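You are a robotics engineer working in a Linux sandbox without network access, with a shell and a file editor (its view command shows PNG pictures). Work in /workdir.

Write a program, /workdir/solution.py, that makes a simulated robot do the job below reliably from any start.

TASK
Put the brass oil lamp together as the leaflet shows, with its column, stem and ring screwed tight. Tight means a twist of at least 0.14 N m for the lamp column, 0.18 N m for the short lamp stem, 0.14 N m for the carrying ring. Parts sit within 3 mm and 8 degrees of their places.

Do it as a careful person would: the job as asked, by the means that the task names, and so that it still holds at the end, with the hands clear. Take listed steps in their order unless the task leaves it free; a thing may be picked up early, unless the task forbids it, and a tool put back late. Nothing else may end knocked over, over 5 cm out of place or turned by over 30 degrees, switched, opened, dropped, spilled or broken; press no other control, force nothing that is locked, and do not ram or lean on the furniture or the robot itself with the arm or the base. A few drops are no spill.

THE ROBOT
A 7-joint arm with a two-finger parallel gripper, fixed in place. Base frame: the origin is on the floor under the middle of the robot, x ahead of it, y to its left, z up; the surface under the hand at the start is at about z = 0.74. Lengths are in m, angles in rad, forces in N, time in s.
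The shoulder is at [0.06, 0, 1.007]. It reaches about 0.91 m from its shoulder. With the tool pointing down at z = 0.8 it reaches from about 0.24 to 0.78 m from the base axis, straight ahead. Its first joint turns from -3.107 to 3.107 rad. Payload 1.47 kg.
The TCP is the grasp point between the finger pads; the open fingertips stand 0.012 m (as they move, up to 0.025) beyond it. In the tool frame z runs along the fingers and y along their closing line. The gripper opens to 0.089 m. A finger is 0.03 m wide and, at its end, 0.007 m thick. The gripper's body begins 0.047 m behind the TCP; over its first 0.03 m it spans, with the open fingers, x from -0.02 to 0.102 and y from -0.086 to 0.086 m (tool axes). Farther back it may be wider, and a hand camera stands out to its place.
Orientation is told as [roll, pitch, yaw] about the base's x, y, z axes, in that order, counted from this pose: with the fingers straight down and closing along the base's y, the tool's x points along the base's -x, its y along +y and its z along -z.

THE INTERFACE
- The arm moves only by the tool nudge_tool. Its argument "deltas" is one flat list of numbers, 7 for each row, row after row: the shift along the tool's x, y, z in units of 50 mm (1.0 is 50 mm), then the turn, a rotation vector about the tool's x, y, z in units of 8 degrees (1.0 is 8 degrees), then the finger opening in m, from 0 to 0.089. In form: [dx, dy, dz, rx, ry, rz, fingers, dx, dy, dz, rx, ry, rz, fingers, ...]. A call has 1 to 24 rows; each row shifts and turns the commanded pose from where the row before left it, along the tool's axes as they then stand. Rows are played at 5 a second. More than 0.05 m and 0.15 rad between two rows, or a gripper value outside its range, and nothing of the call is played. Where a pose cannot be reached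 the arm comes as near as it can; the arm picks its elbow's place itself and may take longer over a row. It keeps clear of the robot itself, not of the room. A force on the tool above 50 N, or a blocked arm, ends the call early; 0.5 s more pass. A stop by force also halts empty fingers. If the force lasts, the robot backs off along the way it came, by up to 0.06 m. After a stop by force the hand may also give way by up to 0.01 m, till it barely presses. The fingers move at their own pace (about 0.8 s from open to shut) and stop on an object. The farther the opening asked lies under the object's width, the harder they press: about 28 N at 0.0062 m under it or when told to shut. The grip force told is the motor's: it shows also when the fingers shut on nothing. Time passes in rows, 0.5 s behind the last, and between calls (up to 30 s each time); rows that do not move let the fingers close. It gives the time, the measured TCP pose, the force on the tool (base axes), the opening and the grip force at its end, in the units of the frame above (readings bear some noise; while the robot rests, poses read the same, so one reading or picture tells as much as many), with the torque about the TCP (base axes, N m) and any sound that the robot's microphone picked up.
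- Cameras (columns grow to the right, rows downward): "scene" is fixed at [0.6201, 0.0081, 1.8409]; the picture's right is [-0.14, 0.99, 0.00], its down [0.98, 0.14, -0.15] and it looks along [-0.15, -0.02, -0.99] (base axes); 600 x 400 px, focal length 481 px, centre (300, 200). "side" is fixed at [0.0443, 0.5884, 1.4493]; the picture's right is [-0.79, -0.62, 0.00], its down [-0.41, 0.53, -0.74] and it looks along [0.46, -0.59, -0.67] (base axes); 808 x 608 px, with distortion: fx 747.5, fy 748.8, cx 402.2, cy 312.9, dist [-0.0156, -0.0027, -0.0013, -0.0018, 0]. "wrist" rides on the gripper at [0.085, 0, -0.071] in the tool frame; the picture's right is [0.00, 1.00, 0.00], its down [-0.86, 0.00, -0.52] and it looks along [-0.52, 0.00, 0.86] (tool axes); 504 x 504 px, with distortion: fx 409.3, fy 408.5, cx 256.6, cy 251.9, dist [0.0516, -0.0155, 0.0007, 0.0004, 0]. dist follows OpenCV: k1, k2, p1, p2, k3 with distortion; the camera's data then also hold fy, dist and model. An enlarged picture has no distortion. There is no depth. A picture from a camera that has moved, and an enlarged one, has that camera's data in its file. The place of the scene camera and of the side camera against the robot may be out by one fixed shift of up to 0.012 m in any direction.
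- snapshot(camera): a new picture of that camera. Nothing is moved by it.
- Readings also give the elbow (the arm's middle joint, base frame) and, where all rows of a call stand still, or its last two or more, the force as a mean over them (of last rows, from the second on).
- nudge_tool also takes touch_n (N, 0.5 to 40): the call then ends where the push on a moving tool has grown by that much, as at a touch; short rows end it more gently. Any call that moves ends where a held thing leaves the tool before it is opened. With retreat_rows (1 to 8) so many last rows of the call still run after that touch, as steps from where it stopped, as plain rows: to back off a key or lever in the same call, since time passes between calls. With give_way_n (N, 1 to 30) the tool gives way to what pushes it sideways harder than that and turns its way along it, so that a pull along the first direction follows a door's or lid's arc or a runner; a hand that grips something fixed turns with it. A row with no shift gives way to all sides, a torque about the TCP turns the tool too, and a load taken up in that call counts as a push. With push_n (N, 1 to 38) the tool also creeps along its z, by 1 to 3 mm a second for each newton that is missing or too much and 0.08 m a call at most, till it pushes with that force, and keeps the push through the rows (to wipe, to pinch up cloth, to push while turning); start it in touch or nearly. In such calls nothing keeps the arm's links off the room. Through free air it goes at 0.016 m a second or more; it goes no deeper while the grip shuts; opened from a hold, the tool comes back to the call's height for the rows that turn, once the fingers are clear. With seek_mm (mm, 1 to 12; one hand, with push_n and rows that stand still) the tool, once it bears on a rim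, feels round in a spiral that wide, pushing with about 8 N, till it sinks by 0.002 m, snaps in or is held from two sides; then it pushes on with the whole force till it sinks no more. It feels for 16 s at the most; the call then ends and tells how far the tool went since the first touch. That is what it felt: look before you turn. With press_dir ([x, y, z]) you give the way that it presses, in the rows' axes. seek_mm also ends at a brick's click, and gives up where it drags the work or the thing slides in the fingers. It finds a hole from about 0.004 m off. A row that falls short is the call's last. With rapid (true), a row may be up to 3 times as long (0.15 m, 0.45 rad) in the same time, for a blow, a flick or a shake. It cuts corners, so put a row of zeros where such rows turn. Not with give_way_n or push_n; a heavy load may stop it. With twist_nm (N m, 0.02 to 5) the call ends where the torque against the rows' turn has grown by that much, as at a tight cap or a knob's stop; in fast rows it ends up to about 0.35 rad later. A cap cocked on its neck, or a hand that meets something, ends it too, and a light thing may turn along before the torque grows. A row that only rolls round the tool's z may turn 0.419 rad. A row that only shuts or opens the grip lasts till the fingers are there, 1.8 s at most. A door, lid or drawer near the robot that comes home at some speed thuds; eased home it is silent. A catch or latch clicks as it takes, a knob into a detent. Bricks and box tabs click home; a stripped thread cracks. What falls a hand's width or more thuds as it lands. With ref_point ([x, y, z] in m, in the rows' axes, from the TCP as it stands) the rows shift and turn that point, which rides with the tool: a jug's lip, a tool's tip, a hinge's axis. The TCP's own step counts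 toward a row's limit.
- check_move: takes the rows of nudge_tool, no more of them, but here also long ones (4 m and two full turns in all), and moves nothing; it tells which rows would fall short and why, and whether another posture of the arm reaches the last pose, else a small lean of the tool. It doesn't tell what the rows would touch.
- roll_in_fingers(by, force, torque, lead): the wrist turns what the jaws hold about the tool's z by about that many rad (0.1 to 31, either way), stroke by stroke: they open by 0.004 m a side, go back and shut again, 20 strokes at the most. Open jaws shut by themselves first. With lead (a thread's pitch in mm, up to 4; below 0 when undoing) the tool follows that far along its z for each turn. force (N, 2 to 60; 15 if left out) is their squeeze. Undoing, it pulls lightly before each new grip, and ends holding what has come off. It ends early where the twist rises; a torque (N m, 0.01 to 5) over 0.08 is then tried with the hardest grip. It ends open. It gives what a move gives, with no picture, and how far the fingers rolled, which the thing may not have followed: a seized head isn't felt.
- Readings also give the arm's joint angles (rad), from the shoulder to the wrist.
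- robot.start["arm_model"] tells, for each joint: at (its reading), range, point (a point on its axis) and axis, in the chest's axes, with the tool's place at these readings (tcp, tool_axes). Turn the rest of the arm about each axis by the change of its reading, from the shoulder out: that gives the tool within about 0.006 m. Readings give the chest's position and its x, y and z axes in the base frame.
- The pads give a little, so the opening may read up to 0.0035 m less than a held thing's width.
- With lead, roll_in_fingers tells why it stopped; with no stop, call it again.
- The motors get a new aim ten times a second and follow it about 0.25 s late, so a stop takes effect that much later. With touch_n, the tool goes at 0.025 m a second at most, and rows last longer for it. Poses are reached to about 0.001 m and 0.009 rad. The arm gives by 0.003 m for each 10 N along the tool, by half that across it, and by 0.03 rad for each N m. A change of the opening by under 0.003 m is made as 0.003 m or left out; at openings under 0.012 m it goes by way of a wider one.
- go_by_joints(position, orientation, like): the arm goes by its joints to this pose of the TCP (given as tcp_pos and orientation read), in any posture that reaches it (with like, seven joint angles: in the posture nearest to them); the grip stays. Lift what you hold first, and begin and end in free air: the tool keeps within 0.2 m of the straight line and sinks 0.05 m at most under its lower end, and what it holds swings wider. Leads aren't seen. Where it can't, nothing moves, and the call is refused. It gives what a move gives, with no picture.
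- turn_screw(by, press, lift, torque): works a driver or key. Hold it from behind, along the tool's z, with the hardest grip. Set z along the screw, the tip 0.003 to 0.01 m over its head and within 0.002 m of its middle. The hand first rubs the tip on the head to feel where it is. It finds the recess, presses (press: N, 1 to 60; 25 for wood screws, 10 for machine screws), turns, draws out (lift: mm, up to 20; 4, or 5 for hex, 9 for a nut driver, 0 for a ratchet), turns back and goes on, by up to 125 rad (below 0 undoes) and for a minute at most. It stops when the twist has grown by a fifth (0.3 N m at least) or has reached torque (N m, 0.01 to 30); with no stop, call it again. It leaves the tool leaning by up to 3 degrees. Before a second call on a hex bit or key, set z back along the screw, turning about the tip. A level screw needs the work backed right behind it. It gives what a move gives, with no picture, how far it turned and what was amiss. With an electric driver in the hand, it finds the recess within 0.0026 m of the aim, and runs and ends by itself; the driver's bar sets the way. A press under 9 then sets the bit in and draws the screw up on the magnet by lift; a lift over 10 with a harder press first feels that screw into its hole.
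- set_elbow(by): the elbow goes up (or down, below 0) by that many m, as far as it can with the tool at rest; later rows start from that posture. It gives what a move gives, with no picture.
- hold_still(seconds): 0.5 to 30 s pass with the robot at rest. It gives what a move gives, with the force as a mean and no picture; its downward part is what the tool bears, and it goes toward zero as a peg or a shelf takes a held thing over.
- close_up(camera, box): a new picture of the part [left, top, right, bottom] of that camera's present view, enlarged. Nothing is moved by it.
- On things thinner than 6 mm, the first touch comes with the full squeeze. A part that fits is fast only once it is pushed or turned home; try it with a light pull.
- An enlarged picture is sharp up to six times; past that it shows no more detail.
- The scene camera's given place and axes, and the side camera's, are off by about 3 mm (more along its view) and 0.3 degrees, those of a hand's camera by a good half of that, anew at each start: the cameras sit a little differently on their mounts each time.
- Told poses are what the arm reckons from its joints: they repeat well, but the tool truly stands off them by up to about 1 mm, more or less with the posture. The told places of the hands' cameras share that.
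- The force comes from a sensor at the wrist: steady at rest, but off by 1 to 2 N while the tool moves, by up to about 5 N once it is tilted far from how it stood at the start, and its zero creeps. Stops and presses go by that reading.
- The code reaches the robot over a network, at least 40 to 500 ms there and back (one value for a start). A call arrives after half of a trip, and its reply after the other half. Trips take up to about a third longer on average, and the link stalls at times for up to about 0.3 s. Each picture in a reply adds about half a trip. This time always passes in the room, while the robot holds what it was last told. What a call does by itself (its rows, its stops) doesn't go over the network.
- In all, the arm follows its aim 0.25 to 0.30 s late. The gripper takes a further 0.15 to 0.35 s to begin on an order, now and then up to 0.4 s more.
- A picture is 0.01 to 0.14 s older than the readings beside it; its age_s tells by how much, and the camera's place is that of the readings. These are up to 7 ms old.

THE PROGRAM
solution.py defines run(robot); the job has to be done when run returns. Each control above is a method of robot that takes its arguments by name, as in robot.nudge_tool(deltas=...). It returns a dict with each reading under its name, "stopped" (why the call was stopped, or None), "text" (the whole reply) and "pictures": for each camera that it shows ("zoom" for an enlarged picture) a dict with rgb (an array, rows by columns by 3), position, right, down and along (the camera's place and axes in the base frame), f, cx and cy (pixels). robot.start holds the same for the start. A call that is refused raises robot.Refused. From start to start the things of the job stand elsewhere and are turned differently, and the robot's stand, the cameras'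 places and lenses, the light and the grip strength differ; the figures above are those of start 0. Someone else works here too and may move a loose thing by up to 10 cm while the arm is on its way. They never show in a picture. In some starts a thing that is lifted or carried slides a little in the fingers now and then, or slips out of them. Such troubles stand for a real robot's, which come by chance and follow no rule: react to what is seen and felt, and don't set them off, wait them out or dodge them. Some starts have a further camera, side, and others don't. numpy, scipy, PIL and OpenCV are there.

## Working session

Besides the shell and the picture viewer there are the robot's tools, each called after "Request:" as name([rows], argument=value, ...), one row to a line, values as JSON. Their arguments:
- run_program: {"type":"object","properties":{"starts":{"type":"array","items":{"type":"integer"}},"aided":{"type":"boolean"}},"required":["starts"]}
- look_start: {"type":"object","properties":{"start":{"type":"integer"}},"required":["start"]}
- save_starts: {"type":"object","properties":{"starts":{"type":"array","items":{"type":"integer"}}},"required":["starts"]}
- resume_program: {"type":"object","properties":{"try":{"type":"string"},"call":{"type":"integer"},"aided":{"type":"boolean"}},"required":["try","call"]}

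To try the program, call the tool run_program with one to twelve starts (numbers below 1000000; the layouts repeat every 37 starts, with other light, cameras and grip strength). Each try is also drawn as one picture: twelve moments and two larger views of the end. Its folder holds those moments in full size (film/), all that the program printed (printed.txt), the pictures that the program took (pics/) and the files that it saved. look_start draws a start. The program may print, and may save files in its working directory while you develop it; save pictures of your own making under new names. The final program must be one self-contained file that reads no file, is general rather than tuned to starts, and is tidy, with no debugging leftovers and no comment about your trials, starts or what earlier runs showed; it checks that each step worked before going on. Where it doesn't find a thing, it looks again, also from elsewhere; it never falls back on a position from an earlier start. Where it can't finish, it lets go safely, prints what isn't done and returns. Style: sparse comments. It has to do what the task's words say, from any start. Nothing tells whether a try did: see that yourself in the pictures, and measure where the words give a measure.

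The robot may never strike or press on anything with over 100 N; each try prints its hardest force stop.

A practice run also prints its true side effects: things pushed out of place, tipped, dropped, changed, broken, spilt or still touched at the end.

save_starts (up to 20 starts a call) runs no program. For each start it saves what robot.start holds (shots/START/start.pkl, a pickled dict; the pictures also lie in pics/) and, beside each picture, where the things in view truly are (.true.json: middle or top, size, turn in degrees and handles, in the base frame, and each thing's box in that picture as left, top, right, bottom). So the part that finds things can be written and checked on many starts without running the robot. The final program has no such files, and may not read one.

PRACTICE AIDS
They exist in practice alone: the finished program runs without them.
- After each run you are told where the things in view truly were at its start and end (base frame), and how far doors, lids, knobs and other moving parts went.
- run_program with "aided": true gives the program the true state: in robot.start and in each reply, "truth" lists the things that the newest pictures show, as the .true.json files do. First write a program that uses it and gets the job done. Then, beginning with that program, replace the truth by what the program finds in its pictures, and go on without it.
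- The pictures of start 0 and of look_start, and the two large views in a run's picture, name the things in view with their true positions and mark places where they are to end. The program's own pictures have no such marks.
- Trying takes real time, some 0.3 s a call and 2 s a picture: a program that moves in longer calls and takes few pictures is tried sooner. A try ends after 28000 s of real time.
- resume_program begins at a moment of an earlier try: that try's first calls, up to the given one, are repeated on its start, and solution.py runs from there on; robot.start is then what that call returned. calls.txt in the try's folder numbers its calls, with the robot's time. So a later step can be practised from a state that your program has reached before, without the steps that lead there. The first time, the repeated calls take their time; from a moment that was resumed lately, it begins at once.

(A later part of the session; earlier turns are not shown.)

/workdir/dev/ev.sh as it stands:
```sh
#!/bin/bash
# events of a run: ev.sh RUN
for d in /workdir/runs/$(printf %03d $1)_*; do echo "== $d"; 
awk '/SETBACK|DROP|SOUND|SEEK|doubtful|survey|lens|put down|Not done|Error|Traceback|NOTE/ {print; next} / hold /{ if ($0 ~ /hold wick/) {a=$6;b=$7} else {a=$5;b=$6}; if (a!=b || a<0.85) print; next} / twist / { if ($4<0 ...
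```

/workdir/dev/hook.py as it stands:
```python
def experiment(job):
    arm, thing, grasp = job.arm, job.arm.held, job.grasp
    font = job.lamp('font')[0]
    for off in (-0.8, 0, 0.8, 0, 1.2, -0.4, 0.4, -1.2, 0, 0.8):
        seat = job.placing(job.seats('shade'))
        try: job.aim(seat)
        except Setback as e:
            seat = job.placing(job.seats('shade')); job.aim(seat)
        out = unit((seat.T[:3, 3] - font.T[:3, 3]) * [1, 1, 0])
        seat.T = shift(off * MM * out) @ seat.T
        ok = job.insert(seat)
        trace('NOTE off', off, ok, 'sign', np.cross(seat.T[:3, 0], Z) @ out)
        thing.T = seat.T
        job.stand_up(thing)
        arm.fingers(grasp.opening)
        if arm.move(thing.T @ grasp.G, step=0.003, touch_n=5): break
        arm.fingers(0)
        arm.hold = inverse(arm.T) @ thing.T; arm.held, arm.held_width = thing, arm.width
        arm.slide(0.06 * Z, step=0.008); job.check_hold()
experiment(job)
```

```bash
cd /workdir && : > dev/hook.py && dev/ev.sh 45 | grep -v "twist\|NOTE table\|NOTE posture\|NOTE inspect \[\]\|lens" | cut -c1-150
```

```text
== /workdir/runs/045_start0
 12.2 c17 survey; missing [] #1
 143.1 c88 NOTE tight column True 0.189 0.2 2 
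 187.4 c118 SEEK 53.38 0.2809 [-0.845 -0.143 0.281] stopped in row 2: it sank and bears again, or is held from two sides; the commanded pose is now th
 199.9 c130 SETBACK the lid is not where it was 
 201.8 c132 doubtful [('lid', 0.09, array([0.452, 0.348, 0.751])), ('lid', 0.92, array([0.498, 0.4 , 0.751]))] #19
 333.0 c222 NOTE tight stem True 0.243 0.27 9 
 457.6 c299 NOTE tight ring True 0.179 0.18 3 
 532.4 c357 SEEK 9.269 -0.06551 [0.416 0.218 -0.066] stopped in row 2: it sank and bears again, or is held from two sides; the commanded pose is now t
 593.4 c409 put down wick holder [0.585 0.036 0.758] 
== /workdir/runs/045_start12
 14.1 c17 survey; missing [] #1
 56.1 c37 NOTE vet ring [0.541 -0.519 0.749] 4.523 4.523 
 61.6 c39 doubtful [('stem', 0.47, array([0.469, -0.258, 0.754])), ('stem', 0.85, array([0.474, -0.251, 0.754]))] #4
 160.6 c93 NOTE tight column True 0.189 0.2 2 
 222.8 c138 DROP time_s: 222.8
 222.8 c138 SETBACK the lid slipped out of the fingers 
 233.1 c149 survey; missing [] #21
 283.9 c181 doubtful [('stem', 0.51, array([0.47 , -0.257, 0.754])), ('stem', 0.73, array([0.474, -0.25 , 0.755]))] #29
 299.9 c194 hold stem 0.8409 0.8409 [0.003 -0.057 0.577] [-0.148 -0.537 0.821] 0.0258 #33
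 302.3 c197 hold stem 0.8346 0.8346 [-0.101 -0.011 0.084] [-0.037 -0.144 0.2] 0.0258 #34
 386.8 c243 NOTE tight stem True 0.253 0.26 12 
 512.8 c316 NOTE tight ring True 0.209 0.21 4 
 528.3 c326 doubtful [('wick holder', 0.54, array([0.44 , -0.073, 0.758]))] #44
== /workdir/runs/045_start13
 13.0 c17 survey; missing [] #1
 57.9 c40 SETBACK the column is not where it was 
 159.5 c96 NOTE tight column True 0.189 0.2 4 
 184.9 c113 hold font 0.5513 0.5513 [0.354 -0.008 0.174] [-0.021 0.396 -0.015] 0.0168 #14
 184.9 c113 SETBACK the font is not seen in the fingers 
 192.0 c118 hold font 0.5803 0.5803 [0.429 0.019 0.219] [-0.111 0.438 0.193] 0.0164 #15
 192.0 c118 SETBACK the font is not seen in the fingers 
 199.7 c121 put down font [0.559 0.335 0.758] 
 252.1 c146 SEEK 52.64 -0.9544 [-0.649 -1.305 -0.954] stopped in row 2: it sank and bears again, or is held from two sides; the commanded pose is now 
 293.7 c175 SEEK 20.14 -0.05547 [-0.779 -0.968 -0.055] stopped in row 2: it sank and bears again, or is held from two sides; the commanded pose is now
 331.2 c198 put down stem [0.387 -0.046 0.754] 
 356.7 c216 hold stem 0.8494 0.8494 [0.037 -0.005 -0.008] [0.001 0.044 0.024] 0.026 #36
 359.3 c219 hold stem 0.8367 0.8367 [0.032 -0.001 -0.029] [0.001 0.032 0.006] 0.026 #37
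 440.9 c261 NOTE tight stem True 0.263 0.3 8 
 559.8 c337 NOTE tight ring True 0.209 0.21 7 
== /workdir/runs/045_start14
 15.0 c17 survey; missing [] #1
 162.1 c91 NOTE tight column True 0.189 0.21 5 
 244.0 c146 SEEK 19.76 -0.2423 [-0.139 -0.664 -0.242] stopped in row 2: it sank and bears again, or is held from two sides; the commanded pose is now 
 299.8 c175 SEEK 7.615 -0.7244 [1.378 0.21 -0.724] None 
 369.9 c208 NOTE tight stem True 0.243 0.29 4 
 507.2 c288 NOTE tight ring True 0.189 0.19 7 
== /workdir/runs/045_start4
 14.9 c17 survey; missing [] #1
 54.8 c35 SETBACK the foot was not seen from all round 
 58.3 c38 doubtful [('foot', 0.05, array([0.613, 0.255, 0.764])), ('foot', 0.87, array([0.711, 0.281, 0.763]))] #3
 108.5 c64 put down foot [0.528 0.208 0.762] 
 122.7 c74 NOTE vet ring [0.858 0.234 0.749] 12.05 11.02 
 140.8 c83 SETBACK the fingers missed the ring 
 143.4 c85 doubtful [('ring', 0.3, array([0.857, 0.234, 0.748])), ('ring', 0.84, array([0.858, 0.255, 0.749]))] #10
 252.9 c139 NOTE tight column True 0.189 0.19 2 
 347.3 c195 SEEK 20.08 0.08348 [-0.667 0.584 0.083] stopped in row 2: it sank and bears again, or is held from two sides; the commanded pose is now th
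 470.9 c261 NOTE tight stem True 0.253 0.28 8 
 501.2 c280 SETBACK the fingers missed the ring 
 503.5 c282 doubtful [('ring', 0.37, array([0.858, 0.254, 0.749])), ('ring', 0.92, array([0.87 , 0.247, 0.749]))] #41
 527.2 c295 put down ring [0.37 0.425 0.748] 
 660.6 c368 NOTE tight ring True 0.199 0.21 2 
== /workdir/runs/045_start9
 13.5 c17 survey; missing [] #1
 151.4 c91 NOTE tight column True 0.189 0.19 3 
 183.7 c113 hold font 0.485 0.9405 [-1.727 -0.033 2.982] [0.01 -3.228 -2.91] 0.0796 #13
 183.7 c113 SETBACK the font has shifted in the fingers 
 343.4 c216 NOTE tight stem True 0.233 0.26 8 
 374.5 c239 SETBACK the ring has shifted in the fingers 
 469.7 c293 NOTE tight ring True 0.179 0.2 4 
 611.1 c401 DROP time_s: 611.1
 611.1 c401 SETBACK the wick holder slipped out of the fingers 
 620.0 c412 survey; missing [] #63
```

Request:
run_program(starts=[15,16,17,19,2,7])

```text
start 15: the program ran to its end; ended at 884 s after 506 calls; force stops 0; side effects: none; picture: runs/048_start15/film.png
truly, at the start (base frame, m): lamp foot middle [0.449, -0.253, 0.762], turned 17.0 degrees; four-beaked oil font middle [0.455, -0.049, 0.758], turned -21.0 degrees; wick holder middle [0.622, -0.15, 0.758], turned 92.0 degrees; wick holder middle [0.729, -0.053, 0.758], turned -102.0 degrees; wick holder middle [0.691, -0.086, 0.758], turned -33.0 degrees; wick holder middle [0.66, -0.279, 0.758], turned 94.0 degrees; font lid middle [0.454, 0.149, 0.75], turned -62.0 degrees; lamp shade middle [0.365, -0.412, 0.793], turned -122.0 degrees; lamp shade middle [0.317, -0.488, 0.793], turned -122.0 degrees; lamp column middle [0.562, -0.411, 0.756], turned 124.0 degrees; short lamp stem middle [0.642, -0.626, 0.754], turned -4.0 degrees; carrying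 ring middle [0.481, -0.459, 0.748], turned 176.0 degrees; shade block middle [0.341, -0.45, 0.751], turned -122.0 degrees; peg board middle [0.559, -0.567, 0.751], turned -90.0 degrees
truly, at the end (base frame, m): lamp foot middle [0.449, -0.253, 0.762], turned 17.0 degrees; four-beaked oil font middle [0.448, -0.253, 0.85], turned -130.0 degrees; wick holder middle [0.526, -0.245, 0.875], turned 62.0 degrees; wick holder middle [0.371, -0.26, 0.875], turned -152.0 degrees; wick holder middle [0.456, -0.331, 0.875], turned -63.0 degrees; wick holder middle [0.44, -0.175, 0.875], turned 84.0 degrees; font lid middle [0.449, -0.253, 0.876], turned -133.0 degrees; lamp shade middle [0.491, -0.202, 0.9], turned -40.0 degrees; lamp shade middle [0.406, -0.304, 0.9], turned 140.0 degrees; lamp column middle [0.449, -0.253, 0.835], turned -157.0 degrees; short lamp stem middle [0.449, -0.253, 0.917], turned 22.0 degrees; carrying ring middle [0.449, -0.253, 0.969], turned 157.0 degrees; shade block middle [0.341, -0.45, 0.751], turned -122.0 degrees

start 16: the program ran to its end; ended at 787 s after 546 calls; force stops 0; side effects: none; picture: runs/048_start16/film.png
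truly, at the start (base frame, m): lamp foot middle [0.393, -0.155, 0.762], turned -171.0 degrees; four-beaked oil font middle [0.61, -0.093, 0.758], turned 9.0 degrees; wick holder middle [0.495, 0.095, 0.758], turned -17.0 degrees; wick holder middle [0.489, 0.279, 0.758], turned 60.0 degrees; wick holder middle [0.367, -0.019, 0.758], turned 118.0 degrees; wick holder middle [0.461, -0.031, 0.758], turned 72.0 degrees; font lid middle [0.39, 0.082, 0.75], turned 113.0 degrees; lamp shade middle [0.394, -0.302, 0.793], turned -92.0 degrees; lamp shade middle [0.39, -0.391, 0.793], turned -92.0 degrees; lamp column middle [0.556, -0.26, 0.756], turned 104.0 degrees; short lamp stem middle [0.673, -0.404, 0.754], turned -17.0 degrees; carrying ring middle [0.541, -0.553, 0.748], turned -5.0 degrees; wick block middle [0.59, 0.13, 0.749], turned -90.0 degrees
truly, at the end (base frame, m): lamp foot middle [0.394, -0.155, 0.762], turned -171.0 degrees; four-beaked oil font middle [0.393, -0.155, 0.85], turned 49.0 degrees; wick holder middle [0.471, -0.149, 0.875], turned -47.0 degrees; wick holder middle [0.315, -0.161, 0.875], turned 29.0 degrees; wick holder middle [0.387, -0.077, 0.875], turned 107.0 degrees; wick holder middle [0.399, -0.233, 0.875], turned 22.0 degrees; font lid middle [0.394, -0.155, 0.876], turned 58.0 degrees; lamp shade middle [0.436, -0.105, 0.9], turned -40.0 degrees; lamp shade middle [0.351, -0.205, 0.9], turned 140.0 degrees; lamp column middle [0.394, -0.155, 0.835], turned 49.0 degrees; short lamp stem middle [0.394, -0.155, 0.917], turned -14.0 degrees; carrying ring middle [0.394, -0.155, 0.969], turned -29.0 degrees; shade block middle [0.392, -0.346, 0.751], turned -92.0 degrees
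167 the font is not where it was; 373 the fingers missed the ring;

start 17: the program ran to its end; ended at 763 s after 489 calls; force stops 0; side effects: none; picture: runs/048_start17/film.png
truly, at the start (base frame, m): lamp foot middle [0.471, -0.276, 0.762], turned -121.0 degrees; four-beaked oil font middle [0.436, -0.087, 0.758], turned -179.0 degrees; wick holder middle [0.413, 0.033, 0.758], turned -68.0 degrees; wick holder middle [0.743, 0.047, 0.758], turned -151.0 degrees; wick holder middle [0.64, -0.091, 0.758], turned -153.0 degrees; wick holder middle [0.681, -0.265, 0.758], turned 61.0 degrees; font lid middle [0.42, 0.158, 0.75], turned -95.0 degrees; lamp shade middle [0.328, -0.434, 0.793], turned -63.0 degrees; lamp shade middle [0.369, -0.514, 0.793], turned -63.0 degrees; lamp column middle [0.526, -0.473, 0.757], turned -81.0 degrees; short lamp stem middle [0.568, -0.438, 0.754], turned -101.0 degrees; carrying ring middle [0.654, -0.385, 0.748], turned -14.0 degrees; wick block middle [0.59, 0.03, 0.749], turned -90.0 degrees
truly, at the end (base frame, m): lamp foot middle [0.471, -0.278, 0.762], turned -121.0 degrees; four-beaked oil font middle [0.47, -0.278, 0.85], turned -120.0 degrees; wick holder middle [0.395, -0.298, 0.875], turned -128.0 degrees; wick holder middle [0.45, -0.202, 0.875], turned -171.0 degrees; wick holder middle [0.49, -0.353, 0.875], turned 169.0 degrees; wick holder middle [0.546, -0.258, 0.875], turned 41.0 degrees; font lid middle [0.47, -0.278, 0.876], turned -146.0 degrees; lamp shade middle [0.503, -0.221, 0.9], turned -30.0 degrees; lamp shade middle [0.437, -0.336, 0.9], turned 150.0 degrees; lamp column middle [0.471, -0.278, 0.835], turned 61.0 degrees; short lamp stem middle [0.471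, -0.278, 0.917], turned 84.0 degrees; carrying ring middle [0.471, -0.278, 0.969], turned -40.0 degrees; shade block middle [0.349, -0.473, 0.751], turned -63.0 degrees
732 the shade has shifted in the fingers;

start 19: the program ran to its end; ended at 796 s after 478 calls; force stops 0; side effects: none; picture: runs/048_start19/film.png
truly, at the start (base frame, m): lamp foot middle [0.455, -0.011, 0.762], turned 72.0 degrees; four-beaked oil font middle [0.411, 0.188, 0.758], turned -90.0 degrees; wick holder middle [0.384, 0.328, 0.758], turned 6.0 degrees; wick holder middle [0.615, 0.045, 0.758], turned -47.0 degrees; wick holder middle [0.608, 0.181, 0.758], turned -138.0 degrees; wick holder middle [0.455, 0.325, 0.758], turned 55.0 degrees; font lid middle [0.596, 0.426, 0.75], turned 122.0 degrees; lamp shade middle [0.285, -0.19, 0.793], turned -84.0 degrees; lamp shade middle [0.295, -0.279, 0.793], turned -84.0 degrees; lamp column middle [0.609, -0.064, 0.756], turned 153.0 degrees; short lamp stem middle [0.441, -0.387, 0.754], turned 20.0 degrees; carrying ring middle [0.462, -0.282, 0.748], turned 80.0 degrees; wick block middle [0.54, 0.23, 0.749], turned -90.0 degrees
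truly, at the end (base frame, m): lamp foot middle [0.455, -0.011, 0.762], turned 71.0 degrees; four-beaked oil font middle [0.455, -0.011, 0.85], turned -100.0 degrees; wick holder middle [0.41, 0.052, 0.875], turned -34.0 degrees; wick holder middle [0.519, 0.033, 0.875], turned -107.0 degrees; wick holder middle [0.391, -0.056, 0.875], turned 162.0 degrees; wick holder middle [0.5, -0.075, 0.875], turned -25.0 degrees; font lid middle [0.455, -0.012, 0.876], turned 67.0 degrees; lamp shade middle [0.467, 0.054, 0.9], turned -10.0 degrees; lamp shade middle [0.443, -0.077, 0.9], turned 170.0 degrees; lamp column middle [0.455, -0.011, 0.835], turned 116.0 degrees; short lamp stem middle [0.455, -0.011, 0.917], turned 54.0 degrees; carrying ring middle [0.455, -0.011, 0.969], turned -172.0 degrees; shade block middle [0.29, -0.234, 0.751], turned -83.0 degrees; peg board middle [0.539, -0.346, 0.751], turned -81.0 degrees

start 2: the program ran to its end; ended at 822 s after 522 calls; force stops 0; side effects: none; picture: runs/048_start2/film.png
truly, at the start (base frame, m): lamp foot middle [0.528, -0.218, 0.762], turned 170.0 degrees; four-beaked oil font middle [0.435, -0.006, 0.758], turned -17.0 degrees; wick holder middle [0.475, 0.21, 0.758], turned 90.0 degrees; wick holder middle [0.691, -0.019, 0.758], turned 145.0 degrees; wick holder middle [0.492, 0.126, 0.758], turned 173.0 degrees; wick holder middle [0.374, -0.186, 0.758], turned 1.0 degrees; font lid middle [0.544, 0.323, 0.75], turned -71.0 degrees; lamp shade middle [0.325, -0.294, 0.793], turned -54.0 degrees; lamp shade middle [0.378, -0.367, 0.793], turned -54.0 degrees; lamp column middle [0.707, -0.223, 0.755], turned 132.0 degrees; short lamp stem middle [0.38, -0.26, 0.754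], turned 58.0 degrees; carrying ring middle [0.694, -0.167, 0.748], turned -165.0 degrees; shade block middle [0.351, -0.33, 0.751], turned -54.0 degrees; peg board middle [0.56, -0.45, 0.751], turned -90.0 degrees
truly, at the end (base frame, m): lamp foot middle [0.528, -0.218, 0.762], turned 170.0 degrees; four-beaked oil font middle [0.529, -0.218, 0.85], turned 78.0 degrees; wick holder middle [0.594, -0.175, 0.875], turned 28.0 degrees; wick holder middle [0.571, -0.283, 0.875], turned 123.0 degrees; wick holder middle [0.464, -0.26, 0.875], turned 112.0 degrees; wick holder middle [0.485, -0.153, 0.875], turned 14.0 degrees; font lid middle [0.528, -0.218, 0.876], turned -139.0 degrees; lamp shade middle [0.542, -0.153, 0.9], turned -12.0 degrees; lamp shade middle [0.515, -0.283, 0.9], turned 168.0 degrees; lamp column middle [0.528, -0.218, 0.835], turned -120.0 degrees; short lamp stem middle [0.528, -0.218, 0.917], turned 54.0 degrees; carrying ring middle [0.528, -0.218, 0.969], turned 167.0 degrees; shade block middle [0.351, -0.33, 0.751], turned -54.0 degrees; peg board middle [0.56, -0.45, 0.751], turned -90.0 degrees
186 the font slipped out of the fingers; 291 the lid does not go in;

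start 7: the program ran to its end; ended at 922 s after 542 calls; force stops 0; side effects: none; picture: runs/048_start7/film.png
truly, at the start (base frame, m): lamp foot middle [0.508, 0.101, 0.762], turned 56.0 degrees; four-beaked oil font middle [0.292, 0.401, 0.758], turned -13.0 degrees; wick holder middle [0.442, 0.249, 0.758], turned 72.0 degrees; wick holder middle [0.41, 0.321, 0.758], turned -169.0 degrees; wick holder middle [0.128, 0.578, 0.758], turned -73.0 degrees; wick holder middle [0.243, 0.617, 0.758], turned -52.0 degrees; font lid middle [0.442, 0.654, 0.75], turned -110.0 degrees; lamp shade middle [0.622, 0.021, 0.793], turned -45.0 degrees; lamp shade middle [0.685, -0.044, 0.793], turned -45.0 degrees; lamp column middle [0.553, 0.26, 0.756], turned -119.0 degrees; short lamp stem middle [0.553, -0.022, 0.753], turned -64.0 degrees; carrying ring middle [0.868, 0.094, 0.748], turned -15.0 degrees; wick block middle [0.396, 0.509, 0.749], turned -45.0 degrees
truly, at the end (base frame, m): lamp foot middle [0.507, 0.103, 0.762], turned 57.0 degrees; four-beaked oil font middle [0.506, 0.102, 0.85], turned -82.0 degrees; wick holder middle [0.444, 0.149, 0.875], turned 50.0 degrees; wick holder middle [0.569, 0.056, 0.875], turned 149.0 degrees; wick holder middle [0.553, 0.165, 0.875], turned -157.0 degrees; wick holder middle [0.46, 0.04, 0.875], turned -108.0 degrees; font lid middle [0.507, 0.102, 0.876], turned -161.0 degrees; lamp shade middle [0.497, 0.168, 0.9], turned 8.0 degrees; lamp shade middle [0.516, 0.037, 0.9], turned -172.0 degrees; lamp column middle [0.507, 0.103, 0.835], turned 70.0 degrees; short lamp stem middle [0.507, 0.103, 0.917], turned 67.0 degrees; carrying ring middle [0.507, 0.103, 0.969], turned -149.0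 degrees; shade block middle [0.653, -0.012, 0.751], turned -45.0 degrees
217 the font has shifted in the fingers; 753 the wick holder slipped out of the fingers; 885 the shade has shifted in the fingers;
```

```bash
cd /workdir && dev/ev.sh 48 | grep -v "twist\|NOTE table\|NOTE posture\|NOTE inspect \[\]\|lens\|survey; missing \[\]" | cut -c1-110; echo; grep -h -B1 -A0 " shut " runs/04[3-8]_*/trace.txt | grep -A1 "pick ring" | grep -v "^--" | sed 's/  */ /g' | cut -c1-150
```

```text
== /workdir/runs/048_start15
 65.5 c38 NOTE vet ring [0.481 -0.46 0.749] 4.365 4.365 
 71.1 c41 NOTE vet stem [0.643 -0.627 0.754] inf 5.717 
 98.7 c53 put down stem [0.352 0.302 0.754] 
 214.2 c113 NOTE tight column True 0.179 0.2 2 
 316.1 c170 SEEK 19.62 -0.6905 [0.83 -0.405 -0.69] stopped in row 2: it sank and bears again, or is held from 
 348.9 c192 hold stem 0.8346 0.8346 [-0.119 -0.036 0.119] [-0.012 -0.099 0.057] 0.0261 #31
 352.3 c195 hold stem 0.8447 0.8447 [-0.043 -0.002 0.047] [-0.004 -0.04 0.007] 0.0261 #32
 363.8 c199 SEEK 8.085 -0.1073 [0.478 0.981 -0.107] stopped in row 2: it sank and bears again, or is held from
 445.8 c239 NOTE tight stem True 0.223 0.26 9 
 494.5 c268 SEEK 7.797 -0.6988 [0.16 -0.386 -0.699] stopped in row 2: it sank and bears again, or is held from
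 591.0 c314 NOTE tight ring True 0.169 0.17 5 
 810.7 c460 NOTE tipped 0.9783 0.0428 #76
 855.4 c490 NOTE tipped 0.9748 -3.914 #84
 862.1 c494 NOTE tipped 0.9755 0.1161 #85
== /workdir/runs/048_start16
 50.7 c37 NOTE vet ring [0.542 -0.552 0.748] 10.86 10.86 
 152.5 c94 NOTE tight column True 0.199 0.2 3 
 166.8 c106 SETBACK the font is not where it was 
 169.2 c108 doubtful [('font', 0.11, array([0.61 , -0.092, 0.759])), ('font', 0.83, array([0.657, -0.071, 0.75
 237.7 c158 SEEK 20.31 0.2146 [0.733 -0.019 0.215] stopped in row 2: it sank and bears again, or is held from 
 265.9 c181 hold stem 0.8112 0.8112 [-0.057 0.013 0.157] [-0.002 0.097 -0.065] 0.0267 #31
 268.2 c184 hold stem 0.8429 0.8429 [-0.02 0.002 0.029] [-0.001 -0.007 -0.02] 0.0267 #32
 346.9 c227 NOTE tight stem True 0.253 0.27 9 
 373.4 c246 SETBACK the fingers missed the ring 
 375.2 c248 doubtful [('ring', 0.12, array([0.542, -0.552, 0.749])), ('ring', 0.93, array([0.56 , -0.568, 0.75
 396.9 c261 put down ring [0.545 -0.237 0.748] 
 521.0 c339 NOTE tight ring True 0.199 0.2 6 
 710.0 c491 NOTE tipped 0.9655 0.1209 #82
 746.9 c522 NOTE tipped 0.9566 0.3465 #90
== /workdir/runs/048_start17
 53.7 c37 NOTE vet stem [0.569 -0.436 0.754] 3.675 8.667 
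 76.4 c49 NOTE refused [-0.754 0.763 -0.035 1.175 -0.131 1.203 -0.838] [-0.12 0.774 -0.009 1.463 -0.948 1.877 
 163.7 c92 NOTE tight column True 0.189 0.24 1 
 219.9 c121 SEEK 52.76 -0.7459 [-0.611 -1.646 -0.746] stopped in row 2: it sank and bears again, or is held fr
 265.9 c149 SEEK 20.12 0.118 [0.346 -3.358 0.118] stopped in row 2: it sank and bears again, or is held from t
 378.5 c215 NOTE tight stem True 0.253 0.27 6 
 405.7 c234 NOTE refused [-0.567 0.887 -0.058 0.752 0.038 1.257 1.208] [-0.015 0.512 -0.09 1.449 -1.211 2.191 
 516.4 c296 NOTE tight ring True 0.199 0.21 5 
 567.0 c334 doubtful [('wick block', 0.55, array([0.59 , 0.03 , 0.749])), ('wick block', 0.5, array([0.59 , 0.
 703.5 c442 NOTE tipped 0.9394 0.2066 #74
 731.6 c463 hold shade 0.3506 0.9742 [-0.393 -0.034 -5.376] [0.029 -0.077 -0.201] 0.0552 #79
 731.6 c463 SETBACK the shade has shifted in the fingers 
 745.1 c475 NOTE tipped 0.9416 0.1745 #83
== /workdir/runs/048_start19
 159.2 c89 NOTE tight column True 0.189 0.21 1 
 208.4 c119 SEEK 53.31 -1.097 [-0.359 0.026 -1.097] stopped in row 2: it sank and bears again, or is held from
 306.1 c175 SEEK 8.094 0.8848 [0.266 1.539 0.885] None 
 378.1 c208 NOTE tight stem True 0.233 0.24 2 
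 520.7 c282 NOTE tight ring True 0.179 0.19 5 
 533.1 c290 doubtful [('wick holder', 0.55, array([0.455, 0.325, 0.759])), ('wick holder', 0.49, array([0.454,
 718.5 c427 NOTE tipped 0.9162 3.82 #73
 724.8 c431 NOTE tipped 0.9323 -3.835 #74
 732.4 c436 NOTE tipped 0.9259 0.06319 #75
 776.2 c466 NOTE tipped 0.9382 -0.141 #83
== /workdir/runs/048_start2
 158.7 c95 NOTE tight column True 0.189 0.19 6 
 186.2 c111 DROP time_s: 186.2
 186.2 c111 SETBACK the font slipped out of the fingers 
 246.0 c147 SEEK 52.54 -1.46 [0.705 -0.885 -1.46] stopped in row 2: it sank and bears again, or is held from t
 288.9 c175 SEEK 20.28 19.07 [-1.346 -0.742 19.066] stopped in row 2: it sank and bears again, or is held from
 290.8 c176 SETBACK the lid does not go in 
 307.6 c187 SEEK 19.99 -0.217 [-0.438 -0.882 -0.217] stopped in row 2: it sank and bears again, or is held fro
 426.7 c254 NOTE tight stem True 0.243 0.27 5 
 486.2 c287 SEEK 6.497 -2.495 [-0.286 0.43 -2.495] None 
 577.1 c333 NOTE tight ring True 0.189 0.21 5 
 764.9 c479 NOTE tipped 0.979 -0.01806 #78
 803.9 c510 NOTE tipped 0.991 0.4447 #86
== /workdir/runs/048_start7
 14.3 c17 survey; missing ['ring'] #1
 25.7 c21 doubtful [] #2
 58.8 c36 doubtful [] #4
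 111.9 c58 SEEK 8.055 -0.4436 [-3.341 1.666 -0.444] None 
 187.4 c90 NOTE tight column True 0.189 0.24 1 
 198.5 c98 doubtful [] #12
 216.7 c111 hold font 0.421 0.9396 [-1.329 -0.032 4.704] [0.11 -0.312 4.3] 0.0796 #16
 216.7 c111 SETBACK the font has shifted in the fingers 
 251.8 c122 SEEK 52.75 -0.9459 [0.039 0.482 -0.946] None 
 263.0 c130 doubtful [] #21
 306.8 c160 doubtful [] #29
 355.9 c184 SEEK 8.987 0.3769 [-0.603 1.533 0.377] stopped in row 2: it sank and bears again, or is held from 
 440.3 c224 NOTE tight stem True 0.223 0.29 9 
 458.1 c241 survey; missing ['ring'] #37
 466.9 c243 doubtful [] #38
 470.1 c245 doubtful [] #39
 472.8 c247 doubtful [] #40
 476.1 c249 doubtful [] #41
 480.0 c251 doubtful [] #42
 482.1 c253 doubtful [] #43
 484.3 c255 doubtful [] #44
 487.4 c257 doubtful [('ring', 0.87, array([0.868, 0.094, 0.749]))] #45
 507.2 c269 NOTE refused [-0.072 1.049 0.218 0.899 0.375 0.641 -1.096] [-0.166 0.656 0.036 1.036 0.688 2.311 1
 613.0 c324 NOTE tight ring True 0.179 0.18 4 
 752.6 c426 DROP time_s: 752.6
 752.6 c426 SETBACK the wick holder slipped out of the fingers 
 857.4 c496 NOTE tipped 0.9708 -0.06898 #90
 884.9 c517 SETBACK the shade has shifted in the fingers 
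 900.8 c529 NOTE tipped 0.9544 -0.3082 #99

 400.6 c275 pick ring 0.9609 [ 0.049 -0.316 -0.648] lean 16.05 [0.011 0.004] 0.0475 [-0.442 0.323 -0.044 2.187 0.065 0.354 2.384] #41
 406.4 c278 shut 0.048 22.7 [-0.1 0.4 0.1] [-0.491 -0.563 -0.202] 
 435.8 c276 pick ring 0.9646 [ 0.027 0.117 -0.368] lean 0.3615 [-0.008 0.004] 0.0475 [-0.661 0.895 0.007 1.112 0. 1.134 -0.159] #41
 441.8 c279 shut 0.0475 26.6 [-0.6 0.2 3.3] [-0.202 2.334 0.271] 
 527.2 c375 pick ring 0.9726 [-0.036 -0.121 -0.197] lean 3.638 [-0.011 0.005] 0.0475 [-0.84 1.084 0.014 0.801 -0.066 1.293 1.557] #56
 533.6 c378 shut 0.0479 28.4 [-0.1 -0.7 -0.2] [ 0.293 -0.136 0.195] 
 566.7 c402 pick ring 0.8958 [-0.207 0.393 -0.307] lean 8.083 [-0.011 0.004] 0.0475 [-0.937 1.196 0.045 0.604 0.098 1.372 -1.386] #60
 572.4 c405 shut 0.0479 27.5 [ 0.4 -0.4 0. ] [-0.821 0.501 -0.799] 
 385.2 c236 pick ring 0.9506 [-0.226 0.028 0.473] lean 6.914 [0.008 0.005] 0.0475 [-0.457 0.942 -0.012 1.079 -0.113 1.072 -2.162] #36
 391.3 c239 shut 0.048 27.8 [ 0.2 0. -0.3] [ 0.482 -0.285 0.284] 
 425.6 c315 pick ring 0.9692 [-0.1 -0.014 -0.192] lean 4.088 [-0.011 0.004] 0.0475 [-0.836 1.124 0.002 0.726 -0.052 1.344 1.552] #59
 431.5 c318 shut 0.0479 28 [ 0.1 -0.2 0.1] [ 0.115 0.113 -0.201] 
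 349.9 c234 pick ring 0.9664 [0.051 0.016 0.929] lean 7.557 [0.008 0.005] 0.0475 [-0.878 0.286 0.007 2.129 -0.101 0.834 -0.419] #35
 355.7 c237 shut 0.0479 28 [-0.2 0.1 0.5] [-0.299 -0.106 0.288] 
 401.9 c255 pick ring 0.9207 [-0.102 -0.278 -0.835] lean 7.115 [0.013 0.003] 0.0475 [-0.812 0.887 -0.01 1.178 0.082 0.97 1.967] #38
 408.0 c258 shut 0.0469 23.1 [-0.3 0.5 -0.4] [ 0.071 -0.044 0.058] 
 455.9 c274 pick ring 0.8799 [-0.395 -0.334 0.469] lean 6.607 [-0.008 0.005] 0.0475 [-0.454 0.806 -0.045 1.33 -0.047 0.915 0.579] #41
 461.9 c277 shut 0.0481 24.4 [0. 0.4 0.1] [0.329 0.188 0.347] 
 383.6 c220 pick ring 0.9659 [-0.108 -0.01 -0.588] lean 4.546 [-0.008 0.005] 0.0475 [-0.543 0.902 -0.047 1.131 -0.044 1.127 1.21 ] #32
 390.0 c223 shut 0.0479 27.8 [-0.4 0.3 0.2] [0.06 0.178 0.184] 
 128.6 c77 pick ring 0.9169 [-0.164 -0.017 -0.125] lean 33.19 [-0.014 0.001] 0.066 [ 0.379 1.075 -0.113 1.079 -0.154 0.438 0.421] #9
 134.9 c80 shut 0.0276 27.7 [0.8 0.4 3. ] [-4.002 0.553 8.002] 
 489.0 c274 pick ring 0.8316 [-0.016 -0.068 0.083] lean 45.86 [-0.014 0.001] 0.0475 [ 0. 1.171 0.375 0.986 0.541 0.571 -1.513] #40
 495.8 c277 shut 0.0081 28.1 [ 1.1 0.1 -0.3] [-1.845 1.279 0.81 ] 
 508.8 c286 pick ring 0.6669 [-0.006 -0.097 0.32 ] lean 51.14 [-0.011 0.004] 0.0475 [ 0.159 1.14 0.061 1.018 1.138 0.555 -1.628] #43
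 515.6 c289 shut 0.0476 27.4 [ 1.4 0. -0.2] [-0.728 0.926 0.406] 
 539.1 c304 pick ring 0.9533 [-0.141 0.072 -0.039] lean 7.674 [0.011 0.004] 0.0475 [ 0.915 0.3 0.033 2.169 -0.063 0.543 -2.566] #46
 545.8 c307 shut 0.0481 28 [0.2 0.3 0.2] [-0.493 -0.335 -0.296] 
 360.9 c229 pick ring 0.9603 [ 0.068 -0.431 -0.068] lean 2.206 [-0.008 0.005] 0.0475 [-0.724 -0.096 -0.044 2.642 -0.061 0.618 2.11 ] #33
 366.4 c232 shut 0.048 27.9 [-0.6 0.2 -0.7] [ 0.072 0.305 -0.067] 
 463.7 c251 pick ring 0.9439 [ 0.366 -0.031 -0.614] lean 6.973 [-0.008 0.005] 0.0475 [-0.754 0.6 -0.052 1.682 -0.079 0.773 0.899] #36
 470.9 c254 shut 0.048 19.6 [ 0.1 0.5 -0.7] [-0.546 0.576 0.164] 
 363.1 c240 pick ring 0.9211 [ 0.012 -0.03 0.665] lean 26.29 [0.013 0.003] 0.0475 [-0.663 1.194 -0.106 0.689 -0.382 1.234 -1.553] #36
 369.0 c243 shut 0.0106 27.7 [-0.6 0.3 2.2] [ 0.483 -0.212 1.035] 
 379.9 c252 pick ring 0.8998 [-0.101 0.016 0.431] lean 21.04 [0.011 0.004] 0.0475 [-0.73 1.005 -0.093 1.051 -0.244 0.84 -2.267] #39
 387.1 c255 shut 0.0479 27.8 [ 0.4 0.1 -0.3] [-1.145 -0.683 0.312] 
 409.9 c270 pick ring 0.8797 [-0.057 -0.14 0.111] lean 7.876 [-0.011 0.004] 0.0475 [-0.468 0.34 -0.009 2.103 0.108 0.578 -0.086] #42
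 415.8 c273 shut 0.0479 28.2 [ 0.5 -0.3 -0.2] [-0.198 0.273 -0.115] 
 394.9 c228 pick ring 0.6788 [-0.252 -0.018 -0.151] lean 3.564 [-0.008 0.005] 0.0475 [-0.548 1.157 -0.059 0.679 -0.009 1.314 1.244] #33
 401.3 c231 shut 0.048 27.5 [-0.1 0.5 0.4] [-0.438 -0.535 0.289] 
 397.0 c220 pick ring 0.8814 [ 0.091 0.24 -0.847] lean 7.305 [0.011 0.004] 0.0475 [-0.616 0.374 -0.009 1.986 0.026 0.906 -0.459] #32
 403.4 c223 shut 0.048 26.7 [-0.8 0.2 0.1] [-0.025 1.227 0.641] 
 444.6 c269 pick ring 0.7009 [-0.601 -0.116 -0.393] lean 8.405 [0.011 0.004] 0.0475 [-0.19 0.819 -0.01 1.281 -0.161 1.061 -1.946] #38
 451.4 c272 shut 0.048 22.7 [-0.9 0. -0.1] [-0.965 -0.102 0.311] 
 496.7 c263 pick ring 0.9471 [-0.074 0.228 -0.278] lean 34.23 [-0.013 0.003] 0.0475 [-0.112 1.11 0.209 0.972 0.403 0.705 -1.124] #47
 503.5 c266 shut 0.0472 27.7 [-0.3 0.2 0.4] [0.428 0.727 0.528] 
```

```bash
cd /workdir && ls && wc -l src/*.py && cat src/e_plan.py
```

```text
__pycache__
dev
pics
runs
shots
solution.py
src
start0
view
  348 src/a_geom.py
  172 src/b_vision.py
  146 src/c_find.py
  383 src/d_arm.py
  159 src/e_plan.py
  824 src/f_job.py
 2032 total
# ---------------------------------------------------------------- choosing grasps

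# For each part: the middle of a grip (its y is the closing line), its width, its number of turns about z, its price.
SIDEWAYS = turn(90 * DEG * X)
GRIPS = {
    'foot': [(shift(29 * MM * Z), 36, 24, 0)],
    'column': [(shift(32 * MM * Z), 35, 36, 0)],
    'font': [(shift(28 * MM * Z), 80, 2, 0), (shift(31.5 * MM * Z), 17, 24, 0.3)],
    'lid': [(shift(17 * MM * Z), 24, 24, 0)],
    'stem': [(shift(26 * MM * Z), 27, 36, 0), (shift(31 * MM * Z) @ SIDEWAYS, 62, 2, 2)],
    'ring': [(shift(42 * MM * Z) @ SIDEWAYS @ turn(90 * DEG * Z), 47.5, 2, 0),
             (shift(42 * MM * Z) @ SIDEWAYS, 47.5, 12, 2), (shift(33 * MM * Z) @ SIDEWAYS, 66, 2, 2)],
    'wick holder': [(shift(20.5 * MM * Z), 15, 24, 0)],
    'shade': [(shift(78 * MM * Z) @ turn(90 * DEG * Z), 56, 2, 0), (shift(82 * MM * Z), 2, 2, 3)],
    'flat shade': [(shift(57 * MM * Z) @ turn(90 * DEG * Z), 54.3, 2, 0)],
}
# Where on the pad the middle of the grip lies: across it, and behind the tip.
PAD_PLACES = [*itertools.product((0, -4, 4, -8, 8, -11, 11), (3.5, 5, 6.5, 8, 11, 14)),
              (-12.5, 2.5), (12.5, 2.5), (-14, 1), (14, 1)]
PAD_PLACES = sorted(((x * MM, d * MM, 8 / min(d, 15 - abs(x)) - 0.7) for x, d in PAD_PLACES),
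                    key=lambda place: place[2] + 20 * abs(place[0]))
BACK_OFF = 0.05


class Grasp:
    """G is the tool's pose in the part's frame, pad the grip's place on the pads, and q the arm's posture."""

    def __init__(self, G, width, opening, pad, q):
        self.G, self.width, self.opening, self.pad, self.q = G, width, opening, pad, q
        self.shut, self.open = hand_boxes(width), hand_boxes(opening)

    def suits(self, thing):
        points = apply(inverse(self.G), thing.shape.points)
        checks = [(self.shut[:4], 0, -0.4), (self.shut[4:], 0, 1.5)] + [(self.open, d, 2) for d in (0, 0.012, 0.025)]
        return all(box_distance(boxes, points + back * Z, 3 * MM) > least * MM for boxes, back, least in checks)

    def gap(self, T, obstacles, enough):
        """The clearance of the hand as it shuts at T, and on its way there or back."""
        gap = obstacles.hand_gap(T, self.shut)
        for back in (0, 0.012, 0.03, BACK_OFF):
            if gap >= enough:
                gap = min(gap, obstacles.hand_gap(T @ shift(-back * Z), self.open))
        return gap


def tightness(gap):
    return 150 * max(0.007 - gap, 0)


def lean(T):
    return np.arccos(np.clip(-T[..., 2, 2], -1, 1))


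def grasps(arm, thing, obstacles):
    """Yields the ways to take a thing, the easiest first: cost, and grasps that differ only on the pads."""
    ways = []
    for middle, width, spins, price in GRIPS['flat shade' if thing.flat else thing.kind]:
        for spin, pitch in itertools.product(circle(spins), circle(36)):
            G = middle @ turn(spin * Z) @ turn(pitch * Y) @ DOWN
            T = thing.T @ G
            if lean(T) < 63 * DEG and abs(T[2, 1]) < 0.45:
                ways.append((G, width * MM, price + 0.6 * lean(T) + 4 * abs(T[2, 1])))
                if price > 1 and 0.04 < abs(T[2, 1]) < 0.2:
                    lower_pad = apply(T, -np.sign(T[2, 1]) * width / 2 * MM * Y)
                    levelled = about(lower_pad, swung(T[:3, 1], unit(T[:3, 1] * [1, 1, 0]))) @ T
                    ways.append((inverse(thing.T) @ levelled, width * MM, ways[-1][2] + 0.2))
    if not ways:
        return
    goals = [thing.T @ G @ shift(-0.02 * Z) for G, _, _ in ways]
    for cost, i, q in arm.reachable(goals, [way[2] for way in ways], obstacles):
        G, width, _ = ways[i]
        found = []
        for (x, depth, price), spare in itertools.product(PAD_PLACES, (0.015, 0.008)):
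            if len(found) > 7 or (found and found[-1][1].pad == (x, depth)):
                continue
            shifted = G @ shift((-x, 0, depth - fingertip(width)))
            room = apply(thing.T @ shifted, box_corners(hand_boxes(width)[:2]))[..., 2].min() - TABLE
            if room < (0.3 if thing.flat else 1.0) * MM:
                continue
            grasp = Grasp(shifted, width, min(width + spare, OPEN), (x, depth), q)
            gap = grasp.gap(thing.T @ grasp.G, obstacles, 2.5 * MM)
            if gap >= 2.5 * MM and grasp.suits(thing):
                found.append((price + tightness(gap + 2 * MM) + 40 * (0.015 - spare), grasp))
        if found:
            yield cost, found


def grasp_cost(arm, thing, obstacles):
    return min([cost + min(price for price, _ in choices)
                for cost, choices in itertools.islice(grasps(arm, thing, obstacles), 6)], default=np.inf)


class Seat:
    """Where a part is let go (T); how far above that it first meets what takes it, and how far it may fall."""

    def __init__(self, T, entry, fall=0.0, price=0.0):
        self.T, self.entry, self.fall, self.price = T, entry, fall, price
        self.q = None

    def above(self, height):
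        return shift(height * Z) @ self.T


HOVER = 0.012
STANDOFF = 0.04


def best_placing(arm, choices, seats, obstacles, limit=np.inf):
    """The cheapest way to bring the thing to one of the seats with one of these grasps: cost, grasp, seat."""
    goals = np.array([seat.above(seat.entry) @ choices[0][1].G for seat in seats])
    prices = np.where(lean(goals) < 100 * DEG, [seat.price for seat in seats] + 0.5 * lean(goals), np.inf)
    best = (limit, None, None)
    for cost, i, q in arm.reachable(goals, prices, obstacles, 0.02 + seats[0].entry / 2):
        seat = seats[i]
        if cost + min(price for price, _ in choices) >= best[0]:
            break
        for price, grasp in choices:
            if cost + price >= best[0]:
                continue
            low = seat.above(seat.fall) @ grasp.G
            gap = grasp.gap(low, obstacles, 1.5 * MM)
            for height in np.arange(0.012, seat.entry + STANDOFF, 0.012):
                if gap >= 1.5 * MM:
                    gap = min(gap, obstacles.hand_gap(shift(height * Z) @ low, grasp.shut))
            ends = [low, seat.above(seat.entry + STANDOFF) @ grasp.G, low @ shift(-BACK_OFF * Z)]
            if gap >= 1.5 * MM and cost + price + tightness(gap) < best[0] and arm.follows(q, ends, obstacles):
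                best = (cost + price + tightness(gap), grasp, seat)
                seat.q = q
    return best


def plan(arm, thing, seats, tried=()):
    """A grasp that brings the thing to one of the seats, or None. Grasps like those tried before cost more."""
    obstacles = arm.obstacles(thing)
    best, weighed, rivals = (np.inf, None, None), {}, 0
    for cost, choices in itertools.islice(grasps(arm, thing, obstacles), 150 if seats else 0):
        if cost + 0.8 > best[0] or rivals > 12:
            break
        rivals += best[1] is not None
        first = choices[0][1]
        T = thing.T @ first.G
        cost += sum(1.5 * (np.linalg.norm(rotvec(inverse(T) @ old)) < 0.3) for old in tried)
        if not arm.follows(first.q, [T, T @ shift(-BACK_OFF * Z), shift(0.04 * Z) @ T], obstacles):
            continue
        fresh = []
        for price, grasp in choices:
            key = (grasp.opening, *np.round(grasp.G[2 if thing.kind in ROUND else slice(3)], 3).ravel())
            if cost + price < weighed.get(key, np.inf):
                weighed[key] = cost + price
                fresh.append((price, grasp))
        if fresh:
            price, grasp, seat = best_placing(arm, fresh, seats, obstacles, best[0] - cost)
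            if grasp:
                best = (cost + price, grasp, seat)
    trace('plan', thing.kind, best[0], rivals)  #DBG
    if best[1]: best[1].seat = best[2]  #DBG
    return best[1]
```

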